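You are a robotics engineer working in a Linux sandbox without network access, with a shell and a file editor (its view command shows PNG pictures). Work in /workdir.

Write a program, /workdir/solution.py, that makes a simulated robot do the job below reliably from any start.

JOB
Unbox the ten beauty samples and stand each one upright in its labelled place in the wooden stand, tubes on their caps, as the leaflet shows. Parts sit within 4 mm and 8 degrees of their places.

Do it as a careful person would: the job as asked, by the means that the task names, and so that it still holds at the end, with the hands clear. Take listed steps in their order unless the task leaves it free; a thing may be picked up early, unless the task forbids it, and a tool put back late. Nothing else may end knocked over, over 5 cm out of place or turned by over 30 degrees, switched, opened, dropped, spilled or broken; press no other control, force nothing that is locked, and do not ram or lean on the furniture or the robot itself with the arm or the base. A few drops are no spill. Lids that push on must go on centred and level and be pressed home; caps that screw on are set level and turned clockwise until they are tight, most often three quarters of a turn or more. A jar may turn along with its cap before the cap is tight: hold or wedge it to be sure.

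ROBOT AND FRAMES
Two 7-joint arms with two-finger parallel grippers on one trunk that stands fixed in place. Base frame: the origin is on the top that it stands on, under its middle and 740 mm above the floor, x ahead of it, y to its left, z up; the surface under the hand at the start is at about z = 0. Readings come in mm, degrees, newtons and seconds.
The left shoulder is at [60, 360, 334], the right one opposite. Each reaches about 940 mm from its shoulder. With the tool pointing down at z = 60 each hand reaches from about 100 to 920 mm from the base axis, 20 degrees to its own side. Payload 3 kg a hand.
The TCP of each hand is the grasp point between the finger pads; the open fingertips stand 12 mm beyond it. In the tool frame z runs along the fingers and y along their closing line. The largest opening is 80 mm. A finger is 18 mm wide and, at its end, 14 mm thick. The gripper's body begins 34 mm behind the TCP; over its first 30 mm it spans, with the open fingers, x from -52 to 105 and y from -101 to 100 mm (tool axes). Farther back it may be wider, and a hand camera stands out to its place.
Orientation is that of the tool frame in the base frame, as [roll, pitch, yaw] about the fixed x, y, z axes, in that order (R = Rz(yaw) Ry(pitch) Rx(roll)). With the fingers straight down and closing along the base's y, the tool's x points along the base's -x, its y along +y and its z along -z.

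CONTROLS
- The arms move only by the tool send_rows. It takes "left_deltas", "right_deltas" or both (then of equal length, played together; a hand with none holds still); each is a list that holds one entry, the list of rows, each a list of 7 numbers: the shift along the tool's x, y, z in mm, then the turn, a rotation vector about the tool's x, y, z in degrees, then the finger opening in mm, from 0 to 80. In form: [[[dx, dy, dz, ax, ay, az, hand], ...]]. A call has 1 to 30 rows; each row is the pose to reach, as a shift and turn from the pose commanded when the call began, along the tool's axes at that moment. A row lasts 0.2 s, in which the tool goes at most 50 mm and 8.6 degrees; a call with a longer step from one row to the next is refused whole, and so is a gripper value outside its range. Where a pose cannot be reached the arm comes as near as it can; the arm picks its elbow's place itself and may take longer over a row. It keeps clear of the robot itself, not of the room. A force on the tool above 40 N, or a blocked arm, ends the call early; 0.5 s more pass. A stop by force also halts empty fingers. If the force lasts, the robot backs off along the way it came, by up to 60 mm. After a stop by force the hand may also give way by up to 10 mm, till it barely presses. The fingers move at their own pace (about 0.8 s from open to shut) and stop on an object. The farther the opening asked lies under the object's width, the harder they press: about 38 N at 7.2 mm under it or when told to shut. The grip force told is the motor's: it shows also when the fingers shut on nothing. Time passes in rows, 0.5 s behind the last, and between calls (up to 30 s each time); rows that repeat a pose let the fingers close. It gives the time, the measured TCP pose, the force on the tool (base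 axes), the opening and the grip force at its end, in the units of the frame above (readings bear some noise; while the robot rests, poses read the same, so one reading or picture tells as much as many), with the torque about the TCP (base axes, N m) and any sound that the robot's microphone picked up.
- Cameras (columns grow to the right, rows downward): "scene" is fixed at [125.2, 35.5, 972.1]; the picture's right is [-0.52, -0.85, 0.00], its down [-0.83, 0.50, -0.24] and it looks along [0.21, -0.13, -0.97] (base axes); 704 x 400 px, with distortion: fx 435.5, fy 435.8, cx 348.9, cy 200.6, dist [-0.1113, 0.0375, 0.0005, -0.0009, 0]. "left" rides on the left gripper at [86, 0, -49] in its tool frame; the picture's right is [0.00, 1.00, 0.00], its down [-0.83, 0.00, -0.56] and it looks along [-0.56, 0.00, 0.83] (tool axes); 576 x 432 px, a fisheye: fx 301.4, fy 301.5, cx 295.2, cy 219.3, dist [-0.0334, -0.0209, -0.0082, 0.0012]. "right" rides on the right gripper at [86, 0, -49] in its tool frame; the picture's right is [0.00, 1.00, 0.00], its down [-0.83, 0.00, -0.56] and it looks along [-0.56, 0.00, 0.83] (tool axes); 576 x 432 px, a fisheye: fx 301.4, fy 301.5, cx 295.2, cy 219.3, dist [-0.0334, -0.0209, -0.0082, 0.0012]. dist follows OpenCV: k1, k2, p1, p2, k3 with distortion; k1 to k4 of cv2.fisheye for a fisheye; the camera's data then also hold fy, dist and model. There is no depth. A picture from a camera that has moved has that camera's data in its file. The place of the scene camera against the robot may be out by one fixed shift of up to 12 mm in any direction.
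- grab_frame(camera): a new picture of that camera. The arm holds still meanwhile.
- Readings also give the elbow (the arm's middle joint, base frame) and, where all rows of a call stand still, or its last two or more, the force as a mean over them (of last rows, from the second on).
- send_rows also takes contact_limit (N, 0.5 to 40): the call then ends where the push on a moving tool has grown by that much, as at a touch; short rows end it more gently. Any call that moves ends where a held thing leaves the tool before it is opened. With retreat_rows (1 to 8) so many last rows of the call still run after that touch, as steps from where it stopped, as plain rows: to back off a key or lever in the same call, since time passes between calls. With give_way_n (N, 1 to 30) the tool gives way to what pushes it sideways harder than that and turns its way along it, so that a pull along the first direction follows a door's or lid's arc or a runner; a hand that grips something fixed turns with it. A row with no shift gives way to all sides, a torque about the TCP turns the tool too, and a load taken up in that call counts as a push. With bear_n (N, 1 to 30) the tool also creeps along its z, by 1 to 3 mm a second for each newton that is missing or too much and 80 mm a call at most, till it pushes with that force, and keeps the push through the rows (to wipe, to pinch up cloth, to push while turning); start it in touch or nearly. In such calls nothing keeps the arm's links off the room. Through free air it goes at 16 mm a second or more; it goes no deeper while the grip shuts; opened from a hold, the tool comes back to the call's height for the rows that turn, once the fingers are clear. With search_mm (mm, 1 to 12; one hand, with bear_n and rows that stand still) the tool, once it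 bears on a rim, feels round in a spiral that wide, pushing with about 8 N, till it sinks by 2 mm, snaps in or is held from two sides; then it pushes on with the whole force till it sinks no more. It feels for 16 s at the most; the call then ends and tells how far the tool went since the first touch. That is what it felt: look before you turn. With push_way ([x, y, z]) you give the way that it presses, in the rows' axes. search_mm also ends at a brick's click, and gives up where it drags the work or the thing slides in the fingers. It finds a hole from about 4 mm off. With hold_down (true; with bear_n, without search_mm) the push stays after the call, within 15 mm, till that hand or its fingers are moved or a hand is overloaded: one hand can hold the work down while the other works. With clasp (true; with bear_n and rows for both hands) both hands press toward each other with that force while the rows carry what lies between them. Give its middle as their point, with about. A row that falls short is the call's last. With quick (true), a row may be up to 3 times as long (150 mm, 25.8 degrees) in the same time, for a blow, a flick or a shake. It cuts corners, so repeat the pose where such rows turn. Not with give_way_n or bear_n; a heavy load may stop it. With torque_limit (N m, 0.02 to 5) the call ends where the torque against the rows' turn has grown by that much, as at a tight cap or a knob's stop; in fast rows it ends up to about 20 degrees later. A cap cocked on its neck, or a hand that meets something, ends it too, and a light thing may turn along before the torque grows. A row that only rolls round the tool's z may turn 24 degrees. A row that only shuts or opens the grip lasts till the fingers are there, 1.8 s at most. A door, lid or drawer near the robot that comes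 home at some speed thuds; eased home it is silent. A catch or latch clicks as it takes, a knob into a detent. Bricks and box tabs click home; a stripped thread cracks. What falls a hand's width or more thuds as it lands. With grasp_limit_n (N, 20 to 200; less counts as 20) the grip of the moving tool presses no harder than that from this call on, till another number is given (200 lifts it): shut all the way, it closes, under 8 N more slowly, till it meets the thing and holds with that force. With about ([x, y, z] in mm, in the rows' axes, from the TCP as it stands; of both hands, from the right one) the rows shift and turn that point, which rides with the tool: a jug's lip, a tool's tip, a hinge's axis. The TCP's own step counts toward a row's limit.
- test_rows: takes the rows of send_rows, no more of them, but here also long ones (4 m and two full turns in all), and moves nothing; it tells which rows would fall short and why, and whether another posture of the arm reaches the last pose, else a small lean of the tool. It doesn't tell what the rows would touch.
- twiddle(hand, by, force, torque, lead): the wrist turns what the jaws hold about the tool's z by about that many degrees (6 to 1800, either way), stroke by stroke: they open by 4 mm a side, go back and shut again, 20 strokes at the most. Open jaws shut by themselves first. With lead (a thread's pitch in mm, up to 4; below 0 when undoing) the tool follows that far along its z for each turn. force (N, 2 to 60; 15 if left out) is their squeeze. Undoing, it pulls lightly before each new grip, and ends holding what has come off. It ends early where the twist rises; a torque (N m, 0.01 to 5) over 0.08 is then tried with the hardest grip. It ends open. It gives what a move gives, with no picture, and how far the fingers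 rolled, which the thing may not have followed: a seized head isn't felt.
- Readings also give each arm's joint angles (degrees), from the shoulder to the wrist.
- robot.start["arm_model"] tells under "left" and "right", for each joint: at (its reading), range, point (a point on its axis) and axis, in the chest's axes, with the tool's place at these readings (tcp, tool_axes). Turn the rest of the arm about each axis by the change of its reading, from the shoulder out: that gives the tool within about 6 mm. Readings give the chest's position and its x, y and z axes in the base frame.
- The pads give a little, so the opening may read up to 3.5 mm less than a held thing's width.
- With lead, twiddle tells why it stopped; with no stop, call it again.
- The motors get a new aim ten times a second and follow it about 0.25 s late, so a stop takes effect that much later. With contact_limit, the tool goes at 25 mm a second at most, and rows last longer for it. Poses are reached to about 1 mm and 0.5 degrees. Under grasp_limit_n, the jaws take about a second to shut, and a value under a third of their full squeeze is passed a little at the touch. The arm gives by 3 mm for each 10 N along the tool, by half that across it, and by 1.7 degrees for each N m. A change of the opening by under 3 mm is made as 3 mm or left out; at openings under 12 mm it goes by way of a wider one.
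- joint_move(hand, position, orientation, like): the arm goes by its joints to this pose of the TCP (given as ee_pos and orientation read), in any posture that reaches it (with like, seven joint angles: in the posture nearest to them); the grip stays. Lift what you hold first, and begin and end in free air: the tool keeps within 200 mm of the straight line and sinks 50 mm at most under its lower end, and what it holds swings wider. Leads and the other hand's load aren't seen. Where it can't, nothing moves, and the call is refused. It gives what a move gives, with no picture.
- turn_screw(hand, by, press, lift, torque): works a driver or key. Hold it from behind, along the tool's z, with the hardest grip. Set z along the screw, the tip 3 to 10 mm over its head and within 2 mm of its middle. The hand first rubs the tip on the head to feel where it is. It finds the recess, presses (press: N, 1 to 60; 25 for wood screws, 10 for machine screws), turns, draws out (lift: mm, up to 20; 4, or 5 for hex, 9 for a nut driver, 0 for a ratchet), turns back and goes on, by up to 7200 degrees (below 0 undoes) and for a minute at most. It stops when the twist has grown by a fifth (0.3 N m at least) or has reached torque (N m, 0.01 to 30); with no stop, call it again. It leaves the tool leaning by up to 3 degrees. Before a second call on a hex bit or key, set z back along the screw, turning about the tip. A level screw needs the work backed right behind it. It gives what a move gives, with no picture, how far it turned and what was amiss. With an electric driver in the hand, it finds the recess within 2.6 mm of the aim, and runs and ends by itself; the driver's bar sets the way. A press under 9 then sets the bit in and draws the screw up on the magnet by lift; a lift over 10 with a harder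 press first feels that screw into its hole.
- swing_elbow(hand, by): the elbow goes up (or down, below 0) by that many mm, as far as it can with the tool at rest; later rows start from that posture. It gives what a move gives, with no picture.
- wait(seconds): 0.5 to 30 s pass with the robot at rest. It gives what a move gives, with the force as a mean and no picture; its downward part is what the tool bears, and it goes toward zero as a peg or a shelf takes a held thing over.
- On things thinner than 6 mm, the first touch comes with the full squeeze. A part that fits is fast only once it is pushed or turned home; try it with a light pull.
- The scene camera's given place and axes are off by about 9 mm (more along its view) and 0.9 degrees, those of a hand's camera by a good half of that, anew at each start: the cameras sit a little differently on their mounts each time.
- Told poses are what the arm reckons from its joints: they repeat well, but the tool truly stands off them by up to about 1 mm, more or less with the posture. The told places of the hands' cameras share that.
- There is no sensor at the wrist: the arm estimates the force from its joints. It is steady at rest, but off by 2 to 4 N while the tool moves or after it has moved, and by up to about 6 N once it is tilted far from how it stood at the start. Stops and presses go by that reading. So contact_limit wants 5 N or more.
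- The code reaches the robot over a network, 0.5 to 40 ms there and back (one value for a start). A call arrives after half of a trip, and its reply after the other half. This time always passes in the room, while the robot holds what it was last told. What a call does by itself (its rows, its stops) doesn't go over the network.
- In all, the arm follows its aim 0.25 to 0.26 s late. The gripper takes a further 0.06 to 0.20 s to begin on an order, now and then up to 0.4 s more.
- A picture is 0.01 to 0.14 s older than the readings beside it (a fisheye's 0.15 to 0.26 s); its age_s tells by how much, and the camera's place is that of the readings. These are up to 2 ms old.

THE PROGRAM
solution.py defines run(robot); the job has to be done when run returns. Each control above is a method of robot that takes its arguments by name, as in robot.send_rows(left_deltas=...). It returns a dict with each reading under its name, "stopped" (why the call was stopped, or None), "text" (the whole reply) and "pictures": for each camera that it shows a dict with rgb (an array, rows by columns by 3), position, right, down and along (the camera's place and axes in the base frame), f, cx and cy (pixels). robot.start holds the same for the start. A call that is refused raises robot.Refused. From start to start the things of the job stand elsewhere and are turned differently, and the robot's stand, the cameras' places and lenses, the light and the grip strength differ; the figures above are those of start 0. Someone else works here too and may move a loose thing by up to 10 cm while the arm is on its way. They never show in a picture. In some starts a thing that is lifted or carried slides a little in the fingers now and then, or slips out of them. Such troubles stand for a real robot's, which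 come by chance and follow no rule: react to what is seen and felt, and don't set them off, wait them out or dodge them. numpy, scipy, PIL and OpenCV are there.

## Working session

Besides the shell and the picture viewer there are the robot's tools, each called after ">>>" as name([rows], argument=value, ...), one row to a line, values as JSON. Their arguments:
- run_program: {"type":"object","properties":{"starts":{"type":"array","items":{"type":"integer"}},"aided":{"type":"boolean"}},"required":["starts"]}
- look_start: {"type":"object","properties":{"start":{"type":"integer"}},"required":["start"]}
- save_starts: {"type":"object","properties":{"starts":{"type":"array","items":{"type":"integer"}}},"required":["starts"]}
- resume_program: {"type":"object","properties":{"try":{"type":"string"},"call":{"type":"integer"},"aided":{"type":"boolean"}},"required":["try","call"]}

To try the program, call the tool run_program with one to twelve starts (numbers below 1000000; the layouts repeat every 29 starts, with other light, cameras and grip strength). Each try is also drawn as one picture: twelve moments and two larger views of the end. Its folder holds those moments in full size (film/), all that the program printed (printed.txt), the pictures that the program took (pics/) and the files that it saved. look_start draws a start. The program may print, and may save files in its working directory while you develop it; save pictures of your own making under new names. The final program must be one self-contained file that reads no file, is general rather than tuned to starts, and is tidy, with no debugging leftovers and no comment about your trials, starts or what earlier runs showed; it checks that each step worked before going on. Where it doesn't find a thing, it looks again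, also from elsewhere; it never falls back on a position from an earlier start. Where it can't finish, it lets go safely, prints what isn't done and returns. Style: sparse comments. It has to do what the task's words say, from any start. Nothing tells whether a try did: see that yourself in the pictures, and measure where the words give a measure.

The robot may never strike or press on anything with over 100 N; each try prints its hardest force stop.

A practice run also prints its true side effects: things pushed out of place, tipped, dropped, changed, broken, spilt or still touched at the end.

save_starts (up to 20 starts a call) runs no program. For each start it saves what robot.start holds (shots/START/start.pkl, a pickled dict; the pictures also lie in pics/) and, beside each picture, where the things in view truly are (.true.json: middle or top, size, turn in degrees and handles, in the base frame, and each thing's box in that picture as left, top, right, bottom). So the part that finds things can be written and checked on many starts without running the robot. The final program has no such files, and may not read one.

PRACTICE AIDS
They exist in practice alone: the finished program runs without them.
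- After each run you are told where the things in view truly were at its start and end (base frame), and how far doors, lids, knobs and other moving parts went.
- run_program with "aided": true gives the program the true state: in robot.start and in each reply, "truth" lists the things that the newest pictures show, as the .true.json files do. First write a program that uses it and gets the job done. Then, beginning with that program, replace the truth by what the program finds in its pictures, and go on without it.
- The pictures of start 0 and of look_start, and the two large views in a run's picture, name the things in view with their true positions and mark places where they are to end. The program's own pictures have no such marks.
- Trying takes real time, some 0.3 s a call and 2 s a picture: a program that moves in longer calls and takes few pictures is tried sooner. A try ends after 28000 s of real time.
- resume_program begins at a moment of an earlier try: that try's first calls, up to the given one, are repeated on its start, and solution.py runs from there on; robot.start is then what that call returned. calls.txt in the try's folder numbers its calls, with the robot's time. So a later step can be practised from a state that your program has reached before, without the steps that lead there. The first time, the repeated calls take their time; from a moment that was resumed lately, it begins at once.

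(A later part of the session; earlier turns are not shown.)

>>> run_program(starts=[314,313,254,320,321,322,323,324], aided=true)

```text
start 314: the program ran to its end; ended at 2190 s after 1392 calls; force stops 0; side effects: none; picture: runs/036_start314/film.png
truly, at the start (base frame, mm): large taming cream sachet middle [446.0, 310.0, 54.0], turned -90.0 degrees; small taming cream sachet middle [446.0, 130.0, 44.0], turned -90.0 degrees; dry shampoo can middle [444.0, 217.0, 57.0], turned -90.0 degrees; mint mask tube middle [295.0, 315.0, 33.0], turned -90.0 degrees; mini hand cream tube middle [294.0, 137.0, 32.0], turned -90.0 degrees; square polish bottle middle [384.0, 125.0, 38.0], turned -90.0 degrees; scent vial middle [386.0, 325.0, 36.0], turned -90.0 degrees; square lipstick middle [384.0, 190.0, 39.0], turned -90.0 degrees; lip balm pot middle [384.0, 260.0, 23.0], turned -90.0 degrees; serum carton middle [293.0, 225.0, 34.0], turned -90.0 degrees; sample stand leaflet middle [620.0, 19.0, 133.0], turned -93.0 degrees; open july box middle [356.0, 225.0, 17.0], turned -90.0 degrees; sample stand middle [356.0, -120.0, 23.0], turned -90.0 degrees
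truly, at the end (base frame, mm): large taming cream sachet middle [400.0, -21.0, 76.0], turned -90.0 degrees; small taming cream sachet middle [401.0, -108.0, 66.0], turned -90.0 degrees; dry shampoo can middle [401.0, -177.0, 79.0], turned -93.0 degrees; mint mask tube middle [402.0, -238.0, 74.0], turned -90.0 degrees; mini hand cream tube middle [326.0, 3.0, 51.0], turned -89.0 degrees; square polish bottle middle [326.0, -49.0, 42.0], turned -91.0 degrees; scent vial middle [325.0, -96.0, 40.0], turned -92.0 degrees; square lipstick middle [326.0, -137.0, 43.0], turned -90.0 degrees; lip balm pot middle [325.0, -187.0, 27.0], turned -90.0 degrees; serum carton middle [325.0, -241.0, 46.0], turned -90.0 degrees
[400] the small sachet has slid in the fingers
[850] the large sachet has been moved
[994] the large sachet has been moved
[1111] the large sachet has been moved
[1392] Not in their places: large sachet.
[1392] real 1506 cpu 317 pics 302 t 2190.0 refused 0 MB 603

start 313: the program ran to its end; ended at 641 s after 415 calls; force stops 0; side effects: none; picture: runs/036_start313/film.png
truly, at the start (base frame, mm): large taming cream sachet middle [446.0, 210.0, 54.0], turned -90.0 degrees; small taming cream sachet middle [446.0, 30.0, 44.0], turned -90.0 degrees; dry shampoo can middle [444.0, 117.0, 57.0], turned -90.0 degrees; mint mask tube middle [295.0, 215.0, 33.0], turned -90.0 degrees; mini hand cream tube middle [294.0, 37.0, 32.0], turned -90.0 degrees; square polish bottle middle [384.0, 25.0, 38.0], turned -90.0 degrees; scent vial middle [386.0, 225.0, 36.0], turned -90.0 degrees; square lipstick middle [384.0, 90.0, 39.0], turned -90.0 degrees; lip balm pot middle [384.0, 160.0, 23.0], turned -90.0 degrees; serum carton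 middle [293.0, 125.0, 34.0], turned -90.0 degrees; sample stand leaflet middle [616.0, -89.0, 133.0], turned -92.0 degrees; open july box middle [356.0, 125.0, 17.0], turned -90.0 degrees; sample stand middle [356.0, -220.0, 23.0], turned -90.0 degrees
truly, at the end (base frame, mm): large taming cream sachet middle [401.0, -121.0, 76.0], turned -90.0 degrees; small taming cream sachet middle [401.0, -208.0, 66.0], turned -90.0 degrees; dry shampoo can middle [402.0, -278.0, 79.0], turned -93.0 degrees; mint mask tube middle [402.0, -338.0, 74.0], turned -90.0 degrees; mini hand cream tube middle [326.0, -97.0, 51.0], turned -91.0 degrees; square polish bottle middle [326.0, -149.0, 42.0], turned -91.0 degrees; scent vial middle [326.0, -196.0, 40.0], turned -89.0 degrees; square lipstick middle [326.0, -238.0, 43.0], turned -91.0 degrees; lip balm pot middle [326.0, -287.0, 27.0], turned -89.0 degrees; serum carton middle [326.0, -342.0, 46.0], turned -90.0 degrees
[94] 94 rise<_rise2<take<_bring2  {'heard': 'thud'}
[110] the small sachet has slid in the fingers
[359] 359 rise<_rise2<take<_bring2 row 7 (right hand): the held thing left the tool; the comma 
[360] the serum carton left the fingers
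[414] All ten samples stand in their places.
[414] real 589 cpu 115 pics 91 t 640.9 refused 1 MB 336

start 254: the program ran to its end; ended at 779 s after 448 calls; force stops 0; side effects: none; picture: runs/036_start254/film.png
truly, at the start (base frame, mm): large taming cream sachet middle [396.0, 160.0, 54.0], turned -90.0 degrees; small taming cream sachet middle [396.0, -20.0, 44.0], turned -90.0 degrees; dry shampoo can middle [394.0, 67.0, 57.0], turned -90.0 degrees; mint mask tube middle [245.0, 165.0, 33.0], turned -90.0 degrees; mini hand cream tube middle [244.0, -13.0, 32.0], turned -90.0 degrees; square polish bottle middle [334.0, -25.0, 38.0], turned -90.0 degrees; scent vial middle [336.0, 175.0, 36.0], turned -90.0 degrees; square lipstick middle [334.0, 40.0, 39.0], turned -90.0 degrees; lip balm pot middle [334.0, 110.0, 23.0], turned -90.0 degrees; serum carton middle [243.0, 75.0, 34.0], turned -90.0 degrees; sample stand leaflet middle [577.0, -72.0, 133.0], turned -90.0 degrees; sample stand middle [306.0, -270.0, 23.0], turned -90.0 degrees; open july box middle [306.0, 75.0, 17.0], turned -90.0 degrees
truly, at the end (base frame, mm): large taming cream sachet middle [350.0, -172.0, 76.0], turned -90.0 degrees; small taming cream sachet middle [351.0, -258.0, 66.0], turned -90.0 degrees; dry shampoo can middle [352.0, -328.0, 79.0], turned -89.0 degrees; mint mask tube middle [352.0, -388.0, 74.0], turned -89.0 degrees; mini hand cream tube middle [275.0, -147.0, 51.0], turned -90.0 degrees; square polish bottle middle [276.0, -199.0, 42.0], turned -90.0 degrees; scent vial middle [276.0, -246.0, 40.0], turned -91.0 degrees; square lipstick middle [276.0, -288.0, 43.0], turned -90.0 degrees; lip balm pot middle [276.0, -337.0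, 27.0], turned -89.0 degrees; serum carton middle [276.0, -392.0, 46.0], turned 90.0 degrees
[363] no free way for the left arm
[365] no free way for the left arm
[367] no free way for the left arm
[448] All ten samples stand in their places.
[448] real 689 cpu 148 pics 92 t 778.7 refused 0 MB 330

start 320: the program ran to its end; ended at 630 s after 390 calls; force stops 0; side effects: none; picture: runs/036_start320/film.png
truly, at the start (base frame, mm): large taming cream sachet middle [396.0, 210.0, 54.0], turned -90.0 degrees; small taming cream sachet middle [396.0, 30.0, 44.0], turned -90.0 degrees; dry shampoo can middle [394.0, 117.0, 57.0], turned -90.0 degrees; mint mask tube middle [245.0, 215.0, 33.0], turned -90.0 degrees; mini hand cream tube middle [244.0, 37.0, 32.0], turned -90.0 degrees; square polish bottle middle [334.0, 25.0, 38.0], turned -90.0 degrees; scent vial middle [336.0, 225.0, 36.0], turned -90.0 degrees; square lipstick middle [272.0, -40.0, 35.0], turned -21.0 degrees; lip balm pot middle [334.0, 160.0, 23.0], turned -90.0 degrees; serum carton middle [243.0, 125.0, 34.0], turned -90.0 degrees; sample stand leaflet middle [560.0, -70.0, 133.0], turned -88.0 degrees; sample stand middle [306.0, -220.0, 23.0], turned -90.0 degrees; open july box middle [306.0, 125.0, 17.0], turned -90.0 degrees
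truly, at the end (base frame, mm): large taming cream sachet middle [350.0, -121.0, 76.0], turned -90.0 degrees; small taming cream sachet middle [350.0, -208.0, 66.0], turned -91.0 degrees; dry shampoo can middle [352.0, -279.0, 79.0], turned -93.0 degrees; mint mask tube middle [352.0, -338.0, 74.0], turned -90.0 degrees; mini hand cream tube middle [275.0, -97.0, 51.0], turned -90.0 degrees; square polish bottle middle [276.0, -149.0, 42.0], turned -89.0 degrees; scent vial middle [276.0, -196.0, 40.0], turned -90.0 degrees; square lipstick middle [275.0, -238.0, 43.0], turned 0.0 degrees; lip balm pot middle [276.0, -288.0, 27.0], turned -90.0 degrees; serum carton middle [276.0, -342.0, 46.0], turned -90.0 degrees
[390] All ten samples stand in their places.
[390] real 594 cpu 123 pics 86 t 629.9 refused 0 MB 335

start 321: the program ran to its end; ended at 584 s after 375 calls; force stops 0; side effects: none; picture: runs/036_start321/film.png
truly, at the start (base frame, mm): large taming cream sachet middle [446.0, 210.0, 54.0], turned -90.0 degrees; small taming cream sachet middle [446.0, 30.0, 44.0], turned -90.0 degrees; dry shampoo can middle [444.0, 117.0, 57.0], turned -90.0 degrees; mint mask tube middle [295.0, 215.0, 33.0], turned -90.0 degrees; mini hand cream tube middle [294.0, 37.0, 32.0], turned -90.0 degrees; square polish bottle middle [384.0, 25.0, 38.0], turned -90.0 degrees; scent vial middle [386.0, 225.0, 36.0], turned -90.0 degrees; square lipstick middle [384.0, 90.0, 39.0], turned -90.0 degrees; lip balm pot middle [384.0, 160.0, 23.0], turned -90.0 degrees; serum carton middle [293.0, 125.0, 34.0], turned -90.0 degrees; sample stand leaflet middle [612.0, -66.0, 133.0], turned -90.0 degrees; sample stand middle [356.0, -220.0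, 23.0], turned -90.0 degrees; open july box middle [356.0, 125.0, 17.0], turned -90.0 degrees
truly, at the end (base frame, mm): large taming cream sachet middle [400.0, -121.0, 76.0], turned -90.0 degrees; small taming cream sachet middle [400.0, -207.0, 66.0], turned -90.0 degrees; dry shampoo can middle [403.0, -278.0, 79.0], turned -91.0 degrees; mint mask tube middle [402.0, -338.0, 74.0], turned -90.0 degrees; mini hand cream tube middle [326.0, -98.0, 51.0], turned -89.0 degrees; square polish bottle middle [326.0, -149.0, 42.0], turned -91.0 degrees; scent vial middle [326.0, -196.0, 40.0], turned -89.0 degrees; square lipstick middle [326.0, -238.0, 43.0], turned -90.0 degrees; lip balm pot middle [326.0, -287.0, 27.0], turned -89.0 degrees; serum carton middle [326.0, -342.0, 46.0], turned -90.0 degrees
[375] All ten samples stand in their places.
[375] real 553 cpu 104 pics 84 t 583.5 refused 0 MB 334

start 322: the program ran to its end; ended at 605 s after 387 calls; force stops 0; side effects: none; picture: runs/036_start322/film.png
truly, at the start (base frame, mm): large taming cream sachet middle [446.0, 160.0, 54.0], turned -90.0 degrees; small taming cream sachet middle [446.0, -20.0, 44.0], turned -90.0 degrees; dry shampoo can middle [444.0, 67.0, 57.0], turned -90.0 degrees; mint mask tube middle [295.0, 165.0, 33.0], turned -90.0 degrees; mini hand cream tube middle [294.0, -13.0, 32.0], turned -90.0 degrees; square polish bottle middle [384.0, -25.0, 38.0], turned -90.0 degrees; scent vial middle [386.0, 175.0, 36.0], turned -90.0 degrees; square lipstick middle [384.0, 40.0, 39.0], turned -90.0 degrees; lip balm pot middle [384.0, 110.0, 23.0], turned -90.0 degrees; serum carton middle [293.0, 75.0, 34.0], turned -90.0 degrees; sample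 stand leaflet middle [600.0, -97.0, 133.0], turned -90.0 degrees; sample stand middle [356.0, -270.0, 23.0], turned -90.0 degrees; open july box middle [356.0, 75.0, 17.0], turned -90.0 degrees
truly, at the end (base frame, mm): large taming cream sachet middle [400.0, -171.0, 76.0], turned -90.0 degrees; small taming cream sachet middle [401.0, -257.0, 66.0], turned -90.0 degrees; dry shampoo can middle [402.0, -327.0, 79.0], turned -91.0 degrees; mint mask tube middle [402.0, -388.0, 74.0], turned -90.0 degrees; mini hand cream tube middle [325.0, -147.0, 51.0], turned -91.0 degrees; square polish bottle middle [327.0, -199.0, 42.0], turned -90.0 degrees; scent vial middle [326.0, -246.0, 40.0], turned -89.0 degrees; square lipstick middle [326.0, -288.0, 43.0], turned -89.0 degrees; lip balm pot middle [326.0, -337.0, 27.0], turned -90.0 degrees; serum carton middle [326.0, -393.0, 46.0], turned -90.0 degrees
[386] All ten samples stand in their places.
[386] real 578 cpu 109 pics 85 t 605.2 refused 1 MB 332

start 323: the program ran to its end; ended at 609 s after 386 calls; force stops 0; side effects: none; picture: runs/036_start323/film.png
truly, at the start (base frame, mm): large taming cream sachet middle [446.0, 260.0, 54.0], turned -90.0 degrees; small taming cream sachet middle [446.0, 80.0, 44.0], turned -90.0 degrees; dry shampoo can middle [444.0, 167.0, 57.0], turned -90.0 degrees; mint mask tube middle [295.0, 265.0, 33.0], turned -90.0 degrees; mini hand cream tube middle [294.0, 87.0, 32.0], turned -90.0 degrees; square polish bottle middle [384.0, 75.0, 38.0], turned -90.0 degrees; scent vial middle [386.0, 275.0, 36.0], turned -90.0 degrees; square lipstick middle [384.0, 140.0, 39.0], turned -90.0 degrees; lip balm pot middle [384.0, 210.0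, 23.0], turned -90.0 degrees; serum carton middle [293.0, 175.0, 34.0], turned -90.0 degrees; sample stand leaflet middle [607.0, -18.0, 133.0], turned -93.0 degrees; sample stand middle [356.0, -170.0, 23.0], turned -90.0 degrees
truly, at the end (base frame, mm): large taming cream sachet middle [400.0, -71.0, 76.0], turned -90.0 degrees; small taming cream sachet middle [401.0, -157.0, 66.0], turned -90.0 degrees; dry shampoo can middle [402.0, -227.0, 79.0], turned -87.0 degrees; mint mask tube middle [402.0, -288.0, 74.0], turned -89.0 degrees; mini hand cream tube middle [325.0, -47.0, 51.0], turned -90.0 degrees; square polish bottle middle [326.0, -99.0, 42.0], turned -91.0 degrees; scent vial middle [326.0, -146.0, 40.0], turned -92.0 degrees; square lipstick middle [326.0, -188.0, 43.0], turned -90.0 degrees; lip balm pot middle [326.0, -237.0, 27.0], turned -87.0 degrees; serum carton middle [326.0, -292.0, 46.0], turned -90.0 degrees
[386] All ten samples stand in their places.
[386] real 562 cpu 111 pics 84 t 609.3 refused 0 MB 334

start 324: the program ran to its end; ended at 633 s after 388 calls; force stops 0; side effects: none; picture: runs/036_start324/film.png
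truly, at the start (base frame, mm): large taming cream sachet middle [396.0, 210.0, 54.0], turned -90.0 degrees; small taming cream sachet middle [396.0, 30.0, 44.0], turned -90.0 degrees; dry shampoo can middle [394.0, 117.0, 57.0], turned -90.0 degrees; mint mask tube middle [245.0, 215.0, 33.0], turned -90.0 degrees; mini hand cream tube middle [244.0, 37.0, 32.0], turned -90.0 degrees; square polish bottle middle [334.0, 25.0, 38.0], turned -90.0 degrees; scent vial middle [336.0, 225.0, 36.0], turned -90.0 degrees; square lipstick middle [279.0, -40.0, 35.0], turned 73.0 degrees; lip balm pot middle [334.0, 160.0, 23.0], turned -90.0 degrees; serum carton middle [243.0, 125.0, 34.0], turned -90.0 degrees; sample stand leaflet middle [562.0, -83.0, 133.0], turned -92.0 degrees; open july box middle [306.0, 125.0, 17.0], turned -90.0 degrees; sample stand middle [306.0, -220.0, 23.0], turned -90.0 degrees
truly, at the end (base frame, mm): large taming cream sachet middle [350.0, -121.0, 76.0], turned -90.0 degrees; small taming cream sachet middle [350.0, -209.0, 66.0], turned -90.0 degrees; dry shampoo can middle [353.0, -278.0, 79.0], turned -87.0 degrees; mint mask tube middle [352.0, -338.0, 74.0], turned -90.0 degrees; mini hand cream tube middle [275.0, -97.0, 51.0], turned -90.0 degrees; square polish bottle middle [276.0, -149.0, 42.0], turned -91.0 degrees; scent vial middle [276.0, -196.0, 40.0], turned -88.0 degrees; square lipstick middle [276.0, -238.0, 43.0], turned 89.0 degrees; lip balm pot middle [276.0, -288.0, 27.0], turned -87.0 degrees; serum carton middle [276.0, -343.0, 46.0], turned -90.0 degrees
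[388] All ten samples stand in their places.
[388] real 585 cpu 122 pics 86 t 633.0 refused 0 MB 334
```

```bash
cd /workdir; grep -n "fit \|!!!" runs/036_start314/trace.txt | grep -v "search<" | grep -n "large\|!!!\|survey" | cut -c1-190 | head -90
```

```text
1:58:    fit survey<_bring2 stand v12 e0.93 c0.79 s0.03 n9252 [-0.1 -0.1  0.1  0.1 -0.   0.1] at[ 354.9 -120.8   23.1] err[-1.1 -0.8  0.1] tilt0/0
2:59:    fit survey<_bring2 box v12 e0.74 c0.71 s0.03 n3248 [ 3.4 -0.8  0.9 -0.2  0.  -0.8] at[355.7 224.6  17.9] err[-0.3 -0.4  0.9] tilt0/0
3:60:    fit survey<_bring2 large sachet v12 e0.87 c0.70 s0.33 n592 [ 0.8 -0.1 -1.1  0.1  0.6  0.5] at[446.9 309.3  53.6] err[ 0.9 -0.7 -0.4] tilt1/0
4:61:    fit survey<_bring2 small sachet v12 e0.87 c0.70 s0.19 n921 [ 0.2 -0.8  0.3 -0.2  0.2  0.4] at[445.6 128.6  45.5] err[-0.4 -1.4  1.5] tilt0/0
5:62:    fit survey<_bring2 shampoo can v12 e0.78 c0.72 s0.30 n946 [ 0.6 -0.5  0.4  0.3  0.4  2.9] at[444.3 215.9  58.3] err[ 0.3 -1.1  1.3] tilt0/0
6:63:    fit survey<_bring2 mask tube v12 e0.82 c0.76 s0.05 n1149 [-0.4  0.3  0.5 -0.7 -0.7 -0.1] at[294.5 315.2  34.2] err[-0.5  0.2  1.2] tilt98/99
7:64:    fit survey<_bring2 hand cream v12 e0.83 c0.77 s0.11 n1626 [ 0.3 -0.6  1.6 -1.4 -0.2  0.2] at[293.7 136.2  34.6] err[-0.3 -0.8  2.6] tilt99/99
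8:65:    fit survey<_bring2 nail polish v12 e0.78 c0.54 s0.37 n938 [ 0.  -0.8  0.4 -0.2  0.1 -0. ] at[383.4 123.7  39.6] err[-0.6 -1.3  1.6] tilt0/0
9:66:    fit survey<_bring2 scent vial v12 e0.72 c0.55 s0.16 n427 [ 0.7  0.6 -1.  -0.5 -0.4  0.2] at[386.8 325.2  35.7] err[ 0.8  0.2 -0.3] tilt1/0
10:67:    fit survey<_bring2 lipstick v12 e0.85 c0.50 s0.04 n675 [ 0.2 -0.5  0.7  0.6 -0.1  0.2] at[383.8 189.1  40.7] err[-0.2 -0.9  1.7] tilt0/0
11:68:    fit survey<_bring2 lip balm v12 e0.91 c0.73 s0.39 n263 [ 0.7 -0.  -0.3  0.3 -0.1  1.1] at[384.5 259.5  23.5] err[ 0.5 -0.5  0.5] tilt0/0
12:69:    fit survey<_bring2 serum carton v12 e0.88 c0.70 s0.34 n793 [ 0.5  0.1  0.1  2.3  0.1 -0.2] at[293.2 225.   35.1] err[0.2 0.  1.1] tilt90/90
13:74:    fit review<take<_bring2 large sachet v1 e0.66 c0.43 s0.06 n271 [-0.3 -0.8  0.2 -0.4  0.1 -0.4] at[446.6 308.4  53.8] err[ 0.6 -1.6 -0.2] tilt1/0
16:93:    fit measure_hold<align<put large sachet v1 e0.49 c0.41 s0.08 n268 [-1.2 -1.2 -3.7  0.9 -2.8 -1.3] at[405.7 -19.7 125.1] err[1.7 2.3 3.1] tilt3/3
18:101:    fit measure_hold<align<put large sachet v2 e0.70 c0.66 s0.10 n514 [ 1.7 -0.4  0.1 -0.2 -0.3 -0.1] at[404.  -24.2 121.3] err[-0.  -2.2 -0.7] tilt3/3
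19:102:    fit measure_hold<align<put large sachet v2 e0.70 c0.66 s0.10 n514 [ 1.7 -0.4  0.1 -0.2 14.6 -0.1] at[404.  -24.2 121.3] err[-0.  -2.2 -0.7] tilt3/3
20:103:    fit measure_hold<align<put large sachet v2 e0.71 c0.66 s0.10 n514 [  1.7  -0.4   0.1  -0.2 -15.3  -0.1] at[404.  -24.2 121.3] err[-0.  -2.2 -0.7] tilt3/3
21:104:    fit measure_hold<align<put large sachet v2 e0.44 c0.72 s0.13 n522 [ 3.9 -0.7  6.6  2.   7.5 -0.3] at[405.4 -12.  117.8] err[ 1.4 10.  -4.2] tilt23/3
22:105:    fit measure_hold<align<put large sachet v2 e0.67 c0.67 s0.11 n506 [  0.8  -0.4  -0.   -0.2 -29.5  -0. ] at[404.  -23.9 121.4] err[-0.  -1.9 -0.6] tilt3/3
23:106:    fit measure_hold<align<put large sachet v2 e0.48 c0.64 s0.17 n503 [ 5.  -0.3 24.   1.8  5.8 -0.6] at[404.1  -1.1 108.3] err[  0.1  20.9 -13.7] tilt45/3
24:107:    fit measure_hold<align<put large sachet v2 e0.45 c0.65 s0.13 n517 [-13.7  -0.4   2.4   0.7 -38.5  -1.6] at[405.1 -16.5 119.8] err[ 1.1  5.5 -2.2] tilt11/3
25:108:    fit measure_hold<align<put large sachet v2 e0.50 c0.64 s0.20 n468 [ 6.5 -0.3 21.6  1.3 25.2 -0.4] at[404.   -0.2 113.4] err[-0.  21.8 -8.6] tilt50/3
26:109:    fit measure_hold<align<put large sachet v2 e0.44 c0.58 s0.24 n427 [-24.7   0.2  -4.4  -0.7 -45.7  -0.8] at[404.1 -16.6 130.7] err[0.1 5.4 8.7] tilt29/3
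27:110:    fit measure_hold<align<put large sachet v2 e0.49 c0.61 s0.09 n534 [ 1.5 -0.7  7.1  1.9 -4.6 -0.1] at[405.3 -20.3 104.5] err[  1.3   1.7 -17.5] tilt5/3
28:111:    fit measure_hold<align<put large sachet v2 e0.46 c0.65 s0.19 n513 [  0.1  -0.3  -4.2   0.5 -10.    0.6] at[404.5  -5.  119.4] err[ 0.5 17.  -2.6] tilt25/3
29:112:    fit measure_hold<align<put large sachet v2 e0.60 c0.71 s0.11 n499 [  3.8  -0.5  -8.6   1.8 -18.6   0.2] at[405.7 -21.  120.6] err[ 1.7  1.  -1.4] tilt4/3
30:113:    fit measure_hold<align<put large sachet v2 e0.44 c0.64 s0.12 n545 [ 0.9 -0.1  1.2  2.2  8.5 -0.7] at[405.  -11.2 113. ] err[ 1.  10.8 -9. ] tilt22/3
31:114:    fit measure_hold<align<put large sachet v2 e0.51 c0.59 s0.10 n519 [ -4.5   0.2  -1.6  -0.  -21.2  -0.4] at[403.3 -20.4 114.2] err[-0.7  1.6 -7.8] tilt9/3
32:115:    fit measure_hold<align<put large sachet v2 e0.46 c0.70 s0.13 n538 [ 1.7 -1.3 -3.5  1.6 26.4 -2.4] at[405.2 -13.7 119.2] err[ 1.2  8.3 -2.8] tilt24/3
33:116:    fit measure_hold<align<put large sachet v2 e0.43 c0.60 s0.11 n537 [-12.2   0.8   8.3   0.9 -35.3  -2.8] at[403.8 -14.3 106.3] err[ -0.2   7.7 -15.7] tilt14/3
34:117:    fit measure_hold<align<put large sachet v2 e0.46 c0.67 s0.16 n460 [ 5.8 -0.1  8.4  1.8 28.7  1.2] at[405.2  -5.8 116.1] err[ 1.2 16.2 -5.9] tilt47/3
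35:118:    fit measure_hold<align<put large sachet v2 e0.35 c0.54 s0.20 n520 [-11.8   0.1  14.9   0.2  -2.9  -2.5] at[405.2 -46.5 122.6] err[  1.2 -24.5   0.6] tilt72/3
36:119:    fit measure_hold<align<put large sachet v2 e0.70 c0.60 s0.11 n513 [ 1.8 -0.4  0.1 -0.2 -0.4 -0.1] at[404.  -24.2 121.3] err[-0.  -2.2 -0.7] tilt177/3
37:120:    fit measure_hold<align<put large sachet v2 e0.71 c0.66 s0.10 n514 [ 0.  0. -0. -0. -0. -0.] at[404.  -24.2 121.3] err[-0.  -2.2 -0.7] tilt3/3
39:129:    fit inspect<put<_bring2 large sachet v1 e0.75 c0.51 s0.07 n239 [-3.2 -2.3  0.1 -2.1 -3.   0.1] at[401.  -25.3  76.2] err[ 1.  -4.3  0.2] tilt2/0
40:139:    fit identify<examine<find large sachet v2 e0.23 c0.00 s0.00 n21 [-0.9  0.5  0.   0.1  0.2 -1. ] at[445.1 309.9  54.6] err[ 45.1 330.9 -21.4] tilt0/0
41:140:    fit identify<examine<find large sachet v2 e0.92 c0.76 s0.21 n316 [-6.7 -0.6  3.5 -0.3 -1.7 -0.5] at[397.8 -23.7  79.9] err[-2.2 -2.7  3.9] tilt1/0
42:141:    fit identify<examine<find large sachet v2 e0.92 c0.76 s0.21 n316 [ -6.7  -0.6   3.6  -1.4  -1.7 -45.5] at[397.8 -23.7  80. ] err[-2.2 -2.7  4. ] tilt1/0
43:142:    fit identify<examine<find large sachet v2 e0.24 c0.61 s0.42 n366 [-1.1 -0.  -0.2  2.5  3.6 16.5] at[403.3 -23.2  76.2] err[ 3.3 -2.2  0.2] tilt6/0
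44:143:    fit identify<examine<find large sachet v2 e0.92 c0.81 s0.21 n318 [-6.7 -0.6  3.5  0.9 -1.6 44.5] at[397.8 -23.7  79.9] err[-2.2 -2.7  3.9] tilt1/0
45:145:    fit identify<examine<find large sachet v2 e0.75 c0.76 s0.31 n439 [-1.8  0.  -1.1  1.1 -5.3  0.9] at[395.9 -23.7  94.9] err[-4.1 -2.7 18.9] tilt5/0
46:153:    fit review<take<_bring2 large sachet v1 e0.63 c0.34 s0.10 n271 [ 0.4 -0.6 -0.3  0.1 -0.4 -1.3] at[398.2 -24.3  79.6] err[-1.8 -3.3  3.6] tilt0/0
47:157:    fit review<sight<take large sachet v1 e0.47 c0.25 s0.08 n275 [ 0.7  1.1 -0.2 -0.5 -0.  -1.8] at[398.5 -22.6  79.7] err[-1.5 -1.6  3.7] tilt1/0
50:173:    fit measure_hold<align<put large sachet v1 e0.70 c0.47 s0.07 n275 [-1.1 -0.3  1.1  1.4 -0.8  0.2] at[405.6 -22.  120. ] err[ 0.6 -1.   3. ] tilt1/1
52:181:    fit measure_hold<align<put large sachet v2 e0.77 c0.75 s0.11 n492 [-0.9 -0.1  4.7  1.8 -0.5  0.5] at[405.5 -22.5 116.4] err[ 0.5 -1.5 -0.6] tilt1/1
53:182:    fit measure_hold<align<put large sachet v2 e0.71 c0.77 s0.10 n516 [-1.2 -0.8  4.8  1.  15.2  0.1] at[405.7 -22.6 116.3] err[ 0.7 -1.6 -0.7] tilt1/1
54:183:    fit measure_hold<align<put large sachet v2 e0.77 c0.73 s0.11 n492 [ -0.9  -0.1   4.7   1.9 -15.5   0.2] at[405.5 -22.5 116.4] err[ 0.5 -1.5 -0.6] tilt1/1
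55:184:    fit measure_hold<align<put large sachet v2 e0.72 c0.77 s0.09 n516 [-1.3 -0.8  4.8  1.  30.1  0.2] at[405.7 -22.5 116.3] err[ 0.7 -1.5 -0.7] tilt1/1
56:185:    fit measure_hold<align<put large sachet v2 e0.76 c0.74 s0.11 n508 [ -0.9  -0.1   4.6   1.9 -30.4  -0.1] at[405.6 -22.5 116.5] err[ 0.6 -1.5 -0.5] tilt1/1
57:186:    fit measure_hold<align<put large sachet v2 e0.53 c0.72 s0.10 n517 [ 0.5 -0.9 10.2  0.  37.6  0.3] at[405.1 -16.  111.8] err[ 0.1  5.  -5.2] tilt13/1
58:187:    fit measure_hold<align<put large sachet v2 e0.54 c0.68 s0.11 n542 [ -9.1   0.4   8.1   1.2 -41.2  -1.7] at[405.  -20.4 113.4] err[ 0.   0.6 -3.6] tilt9/1
59:188:    fit measure_hold<align<put large sachet v2 e0.45 c0.61 s0.37 n448 [12.8  0.7 16.  -0.1  5.5  0.4] at[404.5  -0.9 129.8] err[-0.5 20.1 12.8] tilt69/1
60:189:    fit measure_hold<align<put large sachet v2 e0.44 c0.69 s0.23 n510 [ -8.9  -1.7  -3.6  -0.5 -55.6  -1.1] at[406.6 -27.4 126.8] err[ 1.6 -6.4  9.8] tilt19/1
61:190:    fit measure_hold<align<put large sachet v2 e0.71 c0.77 s0.09 n516 [-1.3 -0.6 -5.2  1.   0.2 -0.1] at[405.7 -22.6 116.3] err[ 0.7 -1.6 -0.7] tilt1/1
62:191:    fit measure_hold<align<put large sachet v2 e0.76 c0.75 s0.11 n513 [-3.3  0.2 -5.   1.8 14.5  0.6] at[405.5 -22.6 116.4] err[ 0.5 -1.6 -0.6] tilt1/1
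63:192:    fit measure_hold<align<put large sachet v2 e0.77 c0.73 s0.11 n493 [  1.7   0.2  -4.9   1.9 -15.4   0.2] at[405.6 -22.5 116.4] err[ 0.6 -1.5 -0.6] tilt1/1
64:193:    fit measure_hold<align<put large sachet v2 e0.52 c0.67 s0.21 n556 [ 2.9  0.   7.7  0.2 -3.7 -1.5] at[403.7  -4.8 109.8] err[-1.3 16.2 -7.2] tilt34/1
65:194:    fit measure_hold<align<put large sachet v2 e0.73 c0.76 s0.10 n510 [  3.9   0.1  -4.    1.7 -29.9  -0.4] at[405.5 -22.7 116.5] err[ 0.5 -1.7 -0.5] tilt1/1
66:195:    fit measure_hold<align<put large sachet v2 e0.45 c0.69 s0.16 n565 [ 3.7 -0.2  8.9  0.9 24.6  1.6] at[405.4 -15.3 106.8] err[  0.4   5.7 -10.2] tilt25/1
67:196:    fit measure_hold<align<put large sachet v2 e0.50 c0.67 s0.11 n507 [-12.4  -0.6   0.7  -2.1 -33.1  -3.6] at[404.4 -16.9 113.7] err[-0.6  4.1 -3.3] tilt17/1
68:197:    fit measure_hold<align<put large sachet v2 e0.48 c0.65 s0.35 n462 [12.2  0.1  5.9 -0.   5.3 -0.4] at[404.6  -1.2 130.1] err[-0.4 19.8 13.1] tilt70/1
69:198:    fit measure_hold<align<put large sachet v2 e0.54 c0.70 s0.12 n512 [ -1.8   0.4   0.8   1.7 -65.7  -1.3] at[405.3 -18.9 116.7] err[ 0.3  2.1 -0.3] tilt9/1
70:199:    fit measure_hold<align<put large sachet v2 e0.77 c0.66 s0.12 n489 [-0.9 -0.1  4.7  1.8 -0.4  0.4] at[405.5 -22.5 116.4] err[ 0.5 -1.5 -0.6] tilt179/1
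71:200:    fit measure_hold<align<put large sachet v2 e0.77 c0.74 s0.11 n492 [-0. -0. -0.  0. -0.  0.] at[405.6 -22.4 116.4] err[ 0.6 -1.4 -0.6] tilt1/1
73:209:    fit inspect<put<_bring2 large sachet v1 e0.76 c0.59 s0.07 n197 [-3.2 -1.1  0.8 -2.7 -3.2 -0.1] at[401.4 -24.3  76.7] err[ 1.4 -2.3  0.7] tilt3/0
74:219:    fit identify<examine<find large sachet v2 e0.73 c0.01 s0.00 n7 [ 5.9 -3.4  0.   0.   0.   5.7] at[451.9 306.   54.7] err[ 51.9 328.  -21.3] tilt0/0
75:220:    fit identify<examine<find large sachet v2 e0.93 c0.75 s0.22 n314 [-6.  -1.   2.  -0.4 -1.5  0.2] at[398.8 -24.4  78.1] err[-1.2 -2.4  2.1] tilt1/0
76:221:    fit identify<examine<find large sachet v2 e0.93 c0.75 s0.22 n314 [ -6.   -1.    2.   -1.7  -1.5 -44.8] at[398.8 -24.4  78.1] err[-1.2 -2.4  2.1] tilt1/0
77:222:    fit identify<examine<find large sachet v2 e0.27 c0.59 s0.44 n372 [-0.3 -0.5 -0.7 -4.   2.2 22.8] at[404.4 -23.8  75.4] err[ 4.4 -1.8 -0.6] tilt6/0
78:223:    fit identify<examine<find large sachet v2 e0.93 c0.76 s0.21 n314 [-6.  -1.   1.9  0.9 -1.2 45.1] at[398.7 -24.4  77.9] err[-1.3 -2.4  1.9] tilt1/0
79:225:    fit identify<examine<find large sachet v2 e0.64 c0.77 s0.18 n461 [-4.5  0.6 -0.9 -1.7 -3.  -1.6] at[394.2 -23.7  95.1] err[-5.8 -1.7 19.1] tilt3/0
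80:233:    fit review<take<_bring2 large sachet v1 e0.59 c0.35 s0.12 n280 [-0.6  2.4 -0.1  0.  -0.2 -1.2] at[398.2 -22.   77.8] err[-1.8 -0.   1.8] tilt1/0
81:237:    fit review<sight<take large sachet v1 e0.54 c0.26 s0.08 n283 [ 0.6  2.4  0.2 -0.   0.9 -1.2] at[399.3 -22.   78.1] err[-0.7  0.   2.1] tilt2/0
84:253:    fit measure_hold<align<put large sachet v1 e0.66 c0.47 s0.08 n288 [ 0.1 -0.4 -1.2  0.8 -0.7 -0.8] at[405.8 -23.1 122.5] err[ 0.8 -2.1  3.5] tilt2/1
86:261:    fit measure_hold<align<put large sachet v2 e0.72 c0.77 s0.10 n511 [-0.3 -0.7  2.9  0.9 -0.3 -0.3] at[406.  -23.  118.4] err[ 1.  -2.  -0.6] tilt1/1
87:262:    fit measure_hold<align<put large sachet v2 e0.77 c0.74 s0.11 n494 [ 0.4 -0.   2.3  1.7 13.3  0.6] at[405.9 -22.8 119.1] err[ 0.9 -1.8  0.1] tilt2/1
88:263:    fit measure_hold<align<put large sachet v2 e0.77 c0.74 s0.11 n500 [  0.5   0.    2.3   1.8 -16.6   0.1] at[405.8 -22.9 119. ] err[ 0.8 -1.9  0. ] tilt2/1
89:264:    fit measure_hold<align<put large sachet v2 e0.73 c0.77 s0.10 n511 [-0.6 -0.8  2.8  0.8 29.7  0.2] at[406.1 -22.7 118.4] err[ 1.1 -1.7 -0.6] tilt1/1
90:265:    fit measure_hold<align<put large sachet v2 e0.76 c0.74 s0.11 n499 [  0.4   0.    2.3   1.8 -31.6  -0.1] at[405.8 -22.9 119. ] err[ 0.8 -1.9 -0. ] tilt2/1
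91:266:    fit measure_hold<align<put large sachet v2 e0.49 c0.75 s0.18 n531 [ 2.5 -1.5 12.3 -0.9 21.4 -0.2] at[405.6  -7.8 113.7] err[ 0.6 13.2 -5.3] tilt29/1
92:267:    fit measure_hold<align<put large sachet v2 e0.71 c0.77 s0.11 n511 [ -1.3   0.    2.7   1.3 -49.2  -1. ] at[405.7 -22.7 118.7] err[ 0.7 -1.7 -0.3] tilt1/1
93:268:    fit measure_hold<align<put large sachet v2 e0.48 c0.53 s0.35 n316 [-10.3   0.4   3.5   2.1 -17.9   4.6] at[409.5  24.6 157.7] err[ 4.5 45.6 38.7] tilt93/1
94:269:    fit measure_hold<align<put large sachet v2 e0.38 c0.59 s0.24 n498 [-11.6  -1.   10.9   0.6   1.3  -1.2] at[407.1 -48.8 139.3] err[  2.1 -27.8  20.3] tilt76/1
95:270:    fit measure_hold<align<put large sachet v2 e0.72 c0.77 s0.10 n511 [-0.5 -0.7 -7.1  0.9 -0.3 -0.1] at[406.1 -22.8 118.4] err[ 1.1 -1.8 -0.6] tilt1/1
96:271:    fit measure_hold<align<put large sachet v2 e0.62 c0.65 s0.10 n538 [-1.6  0.2  9.4  2.  13.   0.3] at[405.5 -22.8 102.2] err[  0.5  -1.8 -16.8] tilt2/1
97:272:    fit measure_hold<align<put large sachet v2 e0.72 c0.78 s0.10 n514 [  2.1  -0.7  -6.8   0.9 -15.2  -0.2] at[406.1 -22.8 118.4] err[ 1.1 -1.8 -0.6] tilt1/1
98:273:    fit measure_hold<align<put large sachet v2 e0.46 c0.72 s0.18 n517 [ 6.7 -0.1  0.1  0.1 -0.6 -1. ] at[404.5 -10.8 116.5] err[-0.5 10.2 -2.5] tilt31/1
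99:274:    fit measure_hold<align<put large sachet v2 e0.72 c0.78 s0.10 n514 [  4.4  -0.7  -5.8   0.8 -30.2  -0.3] at[406.1 -22.7 118.4] err[ 1.1 -1.7 -0.6] tilt1/1
100:275:    fit measure_hold<align<put large sachet v2 e0.46 c0.74 s0.14 n508 [ 5.4  0.1  2.1  1.6 22.3 -0.4] at[405.4 -15.  114.3] err[ 0.4  6.  -4.7] tilt28/1
101:276:    fit measure_hold<align<put large sachet v2 e0.59 c0.69 s0.12 n512 [ -2.8   0.4  -2.5   0.9 -41.5  -1.7] at[405.3 -19.7 116.7] err[ 0.3  1.3 -2.3] tilt9/1
```

```bash
cd /workdir; cat src/b_things.py | sed -n 1,146p; grep -n "inspect<put.*sachet" runs/036_start3{13,20,21,22,23,24}/trace.txt | cut -c1-200
```

```text
# ---------------------------------------------------------------- the things
# A thing's frame is at the middle of its foot, with z up and its label facing -x.

Hole = namedtuple('Hole', 'x y top depth width round')
HOLE_DEPTH = 20
BOX_TOP, FOAM_TOP, POCKET_FLOOR = 34, 24, 4
SACHET_LEAN = pose((1.3, 0, 0), rot(Y, 2.5))
ANY_WAY, BOTH_WAYS, BY_FACES = range(0, 360, 5), (0, 90, 180, 270), (90, 270)


class Thing:
    """symmetry: the turn about z that leaves its shape alone; marks: (colour, edges, directions away from it)."""

    def __init__(self, name, hulls, symmetry=360, marks=()):
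        self.name, self.hulls, self.symmetry, self.marks = name, hulls, symmetry, marks
        self.pose = self.last_pose = None
        self.corners = np.vstack([hull.corners for hull in hulls])
        self.girth = 2 * np.ptp(self.corners, axis=0).sum()
        self.length = self.corners[:, Z].max()
        self.rests = [pose()]
        self.colour = next((hull.colour for hull in hulls if hull.colour not in ('white', 'gold')), 'white')
        self.coloured = [hull for hull in hulls if hull.colour == self.colour]

    def solids(self):
        return [] if self.pose is None else placed(self.pose, self.hulls)

    def middle(self, at):
        return carry(at, [self.length / 2 * UP])[..., 0, :]

    def twins(self, at):
        """The poses in which it fills the same space."""
        return at[None]

    def forget(self):
        if self.pose is not None:
            self.pose, self.last_pose = None, self.pose


class Sample(Thing):
    """packed: its pose in the box; ways, heights: where the fingers can hold it from above."""

    def __init__(self, name, hulls, hole, packed, symmetry, ways, heights):
        super().__init__(name, hulls, symmetry)
        self.hole, self.packed, self.ways, self.heights = hole, packed, ways, heights
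        self.skin = np.vstack([hull.skin(4)[0] for hull in hulls])
        self.thin = self.corners[:, X].max() < 5
        self.seat = pose((hole.x, hole.y, hole.top - HOLE_DEPTH)) @ (SACHET_LEAN if self.thin else pose())
        turns = [pose(), spun(Y, max(90, tilt_of(packed)))]
        if symmetry == 180 and not self.thin:
            turns.append(spun(Y, 90) @ spun(Z, 90))
        if symmetry == 10 or len(hulls) == 1:
            turns.append(spun(Y, 180))
        self.foot_hold = 11 if len(hulls) > 1 and not self.thin else 26
        self.soft = 'carton' in name or self.thin
        self.reversible = len({hull.colour for hull in hulls}) == 1
        self.rests = [raised(turn, -carry(turn, self.corners)[:, Z].min()) for turn in turns]
        self.flips = [end @ spun(Z, turn) for end in (pose(), pose(self.length * UP, rot(X, 180))) for turn in (0, 180)]
        self.printed = np.array([1, 1 if self.thin or hole.round else -1, -1, -1])
        self.ink = 3.0 * self.printed
        self.done = self.tried = False
        self.failures = Counter()

    def twins(self, at):
        ends = self.flips[:1 + 2 * self.reversible:2]
        return np.array([at @ end @ spun(Z, turn) for end in ends for turn in range(0, 360, self.symmetry)])

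    def heading(self):
        """Points on the print that marks its top, and their normal; printed tells which flips of it bear print."""
        if self.hole.round:
            return grid(range(-10, 11, 2), range(-10, 11, 2), [self.length]), UP
        depth, width, length = self.corners.max(0)
        return grid([-depth], np.linspace(-0.55, 0.55, 20) * width, np.linspace(0.77, 0.88, 6) * length), -np.eye(3)[X]


def solids_of(things):
    return [solid for thing in things for solid in thing.solids()]


def sachet(width, thickness, length):
    pillow = [(0.05, 0.15), (0.2, 0.68), (0.35, 0.95), (0.5, 1), (0.65, 0.95), (0.8, 0.68), (0.95, 0.15)]
    return [block((-0.4, 0.4), (-width / 2, width / 2), (0, length), 'cream'),
            lofted('cream', circle(12), *[(z * length, t * thickness / 2, width / 2 - 4) for z, t in pillow])]


def tube(colour, diameter, cap, width, length):
    radius = diameter / 2
    belly = np.array([(cap, radius, radius), (length, 0.5, width / 2)]).T @ (0.68, 0.32) + (0, 0.2, 0.45)
    return [barrel('white', 0.5, cap, diameter),
            lofted(colour, circle(24), (cap, radius, radius), belly, (length, 0.5, width / 2))]


def make_samples():
    def pocket(x, y):
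        return pose((x, y, POCKET_FLOOR))

    def lying(x, y, z, tilt):
        return pose((x, y, z), rot(Y, tilt))

    return [
        Sample('large sachet', sachet(75, 8, 100), Hole(45, 98.5, 46, 9.6, 80, False),
               pocket(90, 85), 180, BY_FACES, (88, 92, 96)),
        Sample('small sachet', sachet(60, 6, 80), Hole(45, 12, 46, 8.6, 65, False),
               pocket(90, -95), 180, BY_FACES, (70, 74, 78)),
        Sample('shampoo can', [barrel('blue', 1, 76, 35.2), barrel('white', 76, 106, 34.6)],
               Hole(46.4, -58.4, 46, 38, 38, True), pocket(88, -8), 10, ANY_WAY, (92, 98)),
        Sample('mask tube', tube('mint', 27.2, 21.5, 41.2, 95), Hole(46.5, -118.7, 46, 30, 30, True),
               lying(-108, 90, 40.5, 99), 180, BOTH_WAYS, (76, 82, 88)),
        Sample('hand cream', tube('pink', 22.2, 20, 33.3, 85), Hole(-30, 123.5, 28, 25, 25, True),
               lying(-104, -88, 38.5, 99), 180, BOTH_WAYS, (68, 74, 80)),
        Sample('nail polish', [lofted('orange', ROUNDED_SQUARE, (0, 14, 14), (34, 14, 14), (36, 13, 13)),
                               barrel('black', 36, 68, 15.2, 13.8)],
               Hole(-30, 71.1, 28, 31, 31, False), pocket(28, -100), 90, ANY_WAY, (58, 62, 66)),
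        Sample('scent vial', [barrel('yellow', 0, 44, 17.2), barrel('gold', 44, 64, 16)],
               Hole(-30, 24, 28, 20, 20, True), pocket(30, 100), 10, ANY_WAY, (56, 60, 64)),
        Sample('lipstick', [block((-10, 10), (-10, 10), (0, 28), 'gold'), block((-10, 10), (-10, 10), (28, 70), 'red')],
               Hole(-30, -18.1, 28, 23, 23, False), pocket(28, -35), 90, BOTH_WAYS, (60, 64, 68, 71)),
        Sample('lip balm', [lofted('purple', circle(24), (0, 16, 16), (1, 17, 17), (36.8, 17, 17), (38, 15.8, 15.8))],
               Hole(-30, -67.4, 28, 37, 37, True), pocket(28, 35), 10, ANY_WAY, (36, 39, 42)),
        Sample('serum carton', [block((-10, 10), (-15.8, 15.8), (0, 75), 'white')],
               Hole(-30, -122.6, 28, 23, 35, False), lying(-100.5, 0, 34, 90), 180, BOTH_WAYS, (62, 67, 72)),
    ]


def rim(hole):
    shape = circle(32) if hole.round else SQUARE
    corners = np.c_[shape * (hole.depth / 2, hole.width / 2) + (hole.x, hole.y), np.full(len(shape), hole.top)]
    edges = np.stack([corners, np.roll(corners, -1, 0)], 1)
    return 'wood', edges, unit(np.cross(UP, edges[:, 1] - edges[:, 0]))


STAND = [block((-75, 0), (-150, 150), (0, 28), 'wood'), block((0, 75), (-150, 150), (0, 46), 'wood')]
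BOX = ([block((-125, 125), (-142, 142), (0, FOAM_TOP), 'dark')]
       + [block((x - 1.5, x + 1.5), (-145, 145), (0, BOX_TOP), 'rose') for x in (-126.5, 126.5)]
       + [block((-128, 128), (y - 1.5, y + 1.5), (0, BOX_TOP), 'rose') for y in (-143.5, 143.5)])
FOAM_SPOTS = grid([-55], (-70, -35, 0, 35, 70), [FOAM_TOP])
LEAFLET_WIDTH, LEAFLET_LEAN = 420, 27
LEAFLET = [block((0, 180), (-235, 235), (0, 300))]
WALL = [block((0, 300), (-1500, 1500), (0, 1500))]
ROOM = placed(pose(), [block((-300, 1500), (-1500, 1500), (-100, 0)),
                       block((-150, 55), (-50, 65), (0, 200)), block((-300, 10), (-30, 45), (200, 700))])
ARM_BASE = barrel(None, 0, 130, 200)
TOPMOST = 135
UNEXPLORED = placed(pose(), [block((100, 800), (-900, 900), (0, TOPMOST))])
FAR_SIDE = placed(pose(), [block((480, 800), (-900, 900), (0, 270)), block((670, 970), (-1500, 1500), (0, 1500))])
runs/036_start313/trace.txt:131:    fit inspect<put<_bring2 large sachet v1 e0.75 c0.58 s0.14 n271 [-2.9 -1.8 -0.9  1.8 -2.7 -0.9] at[ 400.5 -123.6   75.6] err[-0.5 -2.6 -0.4] tilt2/0
runs/036_start313/trace.txt:247:    fit inspect<put<_bring2 small sachet v1 e0.82 c0.61 s0.20 n259 [-2.8  0.1  0.2 -1.  -4.2 -1.2] at[ 400.5 -207.6   66.6] err[-0.5  0.4  0.6] tilt2/0
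runs/036_start320/trace.txt:157:    fit inspect<put<_bring2 large sachet v1 e0.75 c0.69 s0.14 n253 [-2.7  0.6  0.6 -2.8 -3.  -1.4] at[ 351.  -121.2   77.3] err[ 1.  -0.2  1.3] tilt3/0
runs/036_start320/trace.txt:231:    fit inspect<put<_bring2 small sachet v1 e0.62 c0.50 s0.26 n217 [-3.3 -0.4  0.5  2.9 -2.9 -0.4] at[ 351.  -208.6   66.5] err[ 1.  -0.6  0.5] tilt3/0
runs/036_start321/trace.txt:131:    fit inspect<put<_bring2 large sachet v1 e0.69 c0.75 s0.11 n220 [-3.4  1.3  0.8  0.6 -3.3 -0.1] at[ 401.1 -120.9   76.7] err[1.1 0.1 0.7] tilt1/0
runs/036_start321/trace.txt:205:    fit inspect<put<_bring2 small sachet v1 e0.66 c0.72 s0.26 n237 [-3.1 -1.1  0.1 -1.1 -3.7  0.2] at[ 401.1 -209.6   66.6] err[ 1.1 -2.6  0.6] tilt2/0
runs/036_start322/trace.txt:132:    fit inspect<put<_bring2 large sachet v1 e0.66 c0.43 s0.12 n283 [-3.   0.8 -0.3  0.6 -2.3  0.4] at[ 401.3 -171.4   76.1] err[ 1.3 -0.4  0.1] tilt1/0
runs/036_start322/trace.txt:205:    fit inspect<put<_bring2 small sachet v1 e0.73 c0.68 s0.17 n224 [-2.5 -0.8  0.6 -0.5 -3.6  0.3] at[ 401.1 -258.8   67. ] err[ 0.1 -1.8  1. ] tilt1/0
runs/036_start323/trace.txt:132:    fit inspect<put<_bring2 large sachet v1 e0.80 c0.79 s0.21 n227 [-2.9  1.4 -0.3  2.  -2.5  0.6] at[401.4 -70.4  75.9] err[ 1.4  0.6 -0.1] tilt2/0
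runs/036_start323/trace.txt:208:    fit inspect<put<_bring2 small sachet v1 e0.86 c0.51 s0.14 n279 [-3.4  0.3  0.5 -0.  -0.9  1.9] at[ 401.1 -157.2   67. ] err[ 0.1 -0.2  1. ] tilt2/0
runs/036_start324/trace.txt:158:    fit inspect<put<_bring2 large sachet v1 e0.76 c0.70 s0.31 n272 [-3.4 -1.7  0.2  2.1 -2.8 -0.4] at[ 350.9 -124.3   76.2] err[ 0.9 -3.3  0.2] tilt2/0
runs/036_start324/trace.txt:233:    fit inspect<put<_bring2 small sachet v1 e0.74 c0.67 s0.41 n224 [-3.1 -1.2 -0.  -0.8 -3.1 -0.4] at[ 348.9 -209.8   66.2] err[-1.1 -0.8  0.2] tilt1/0
```

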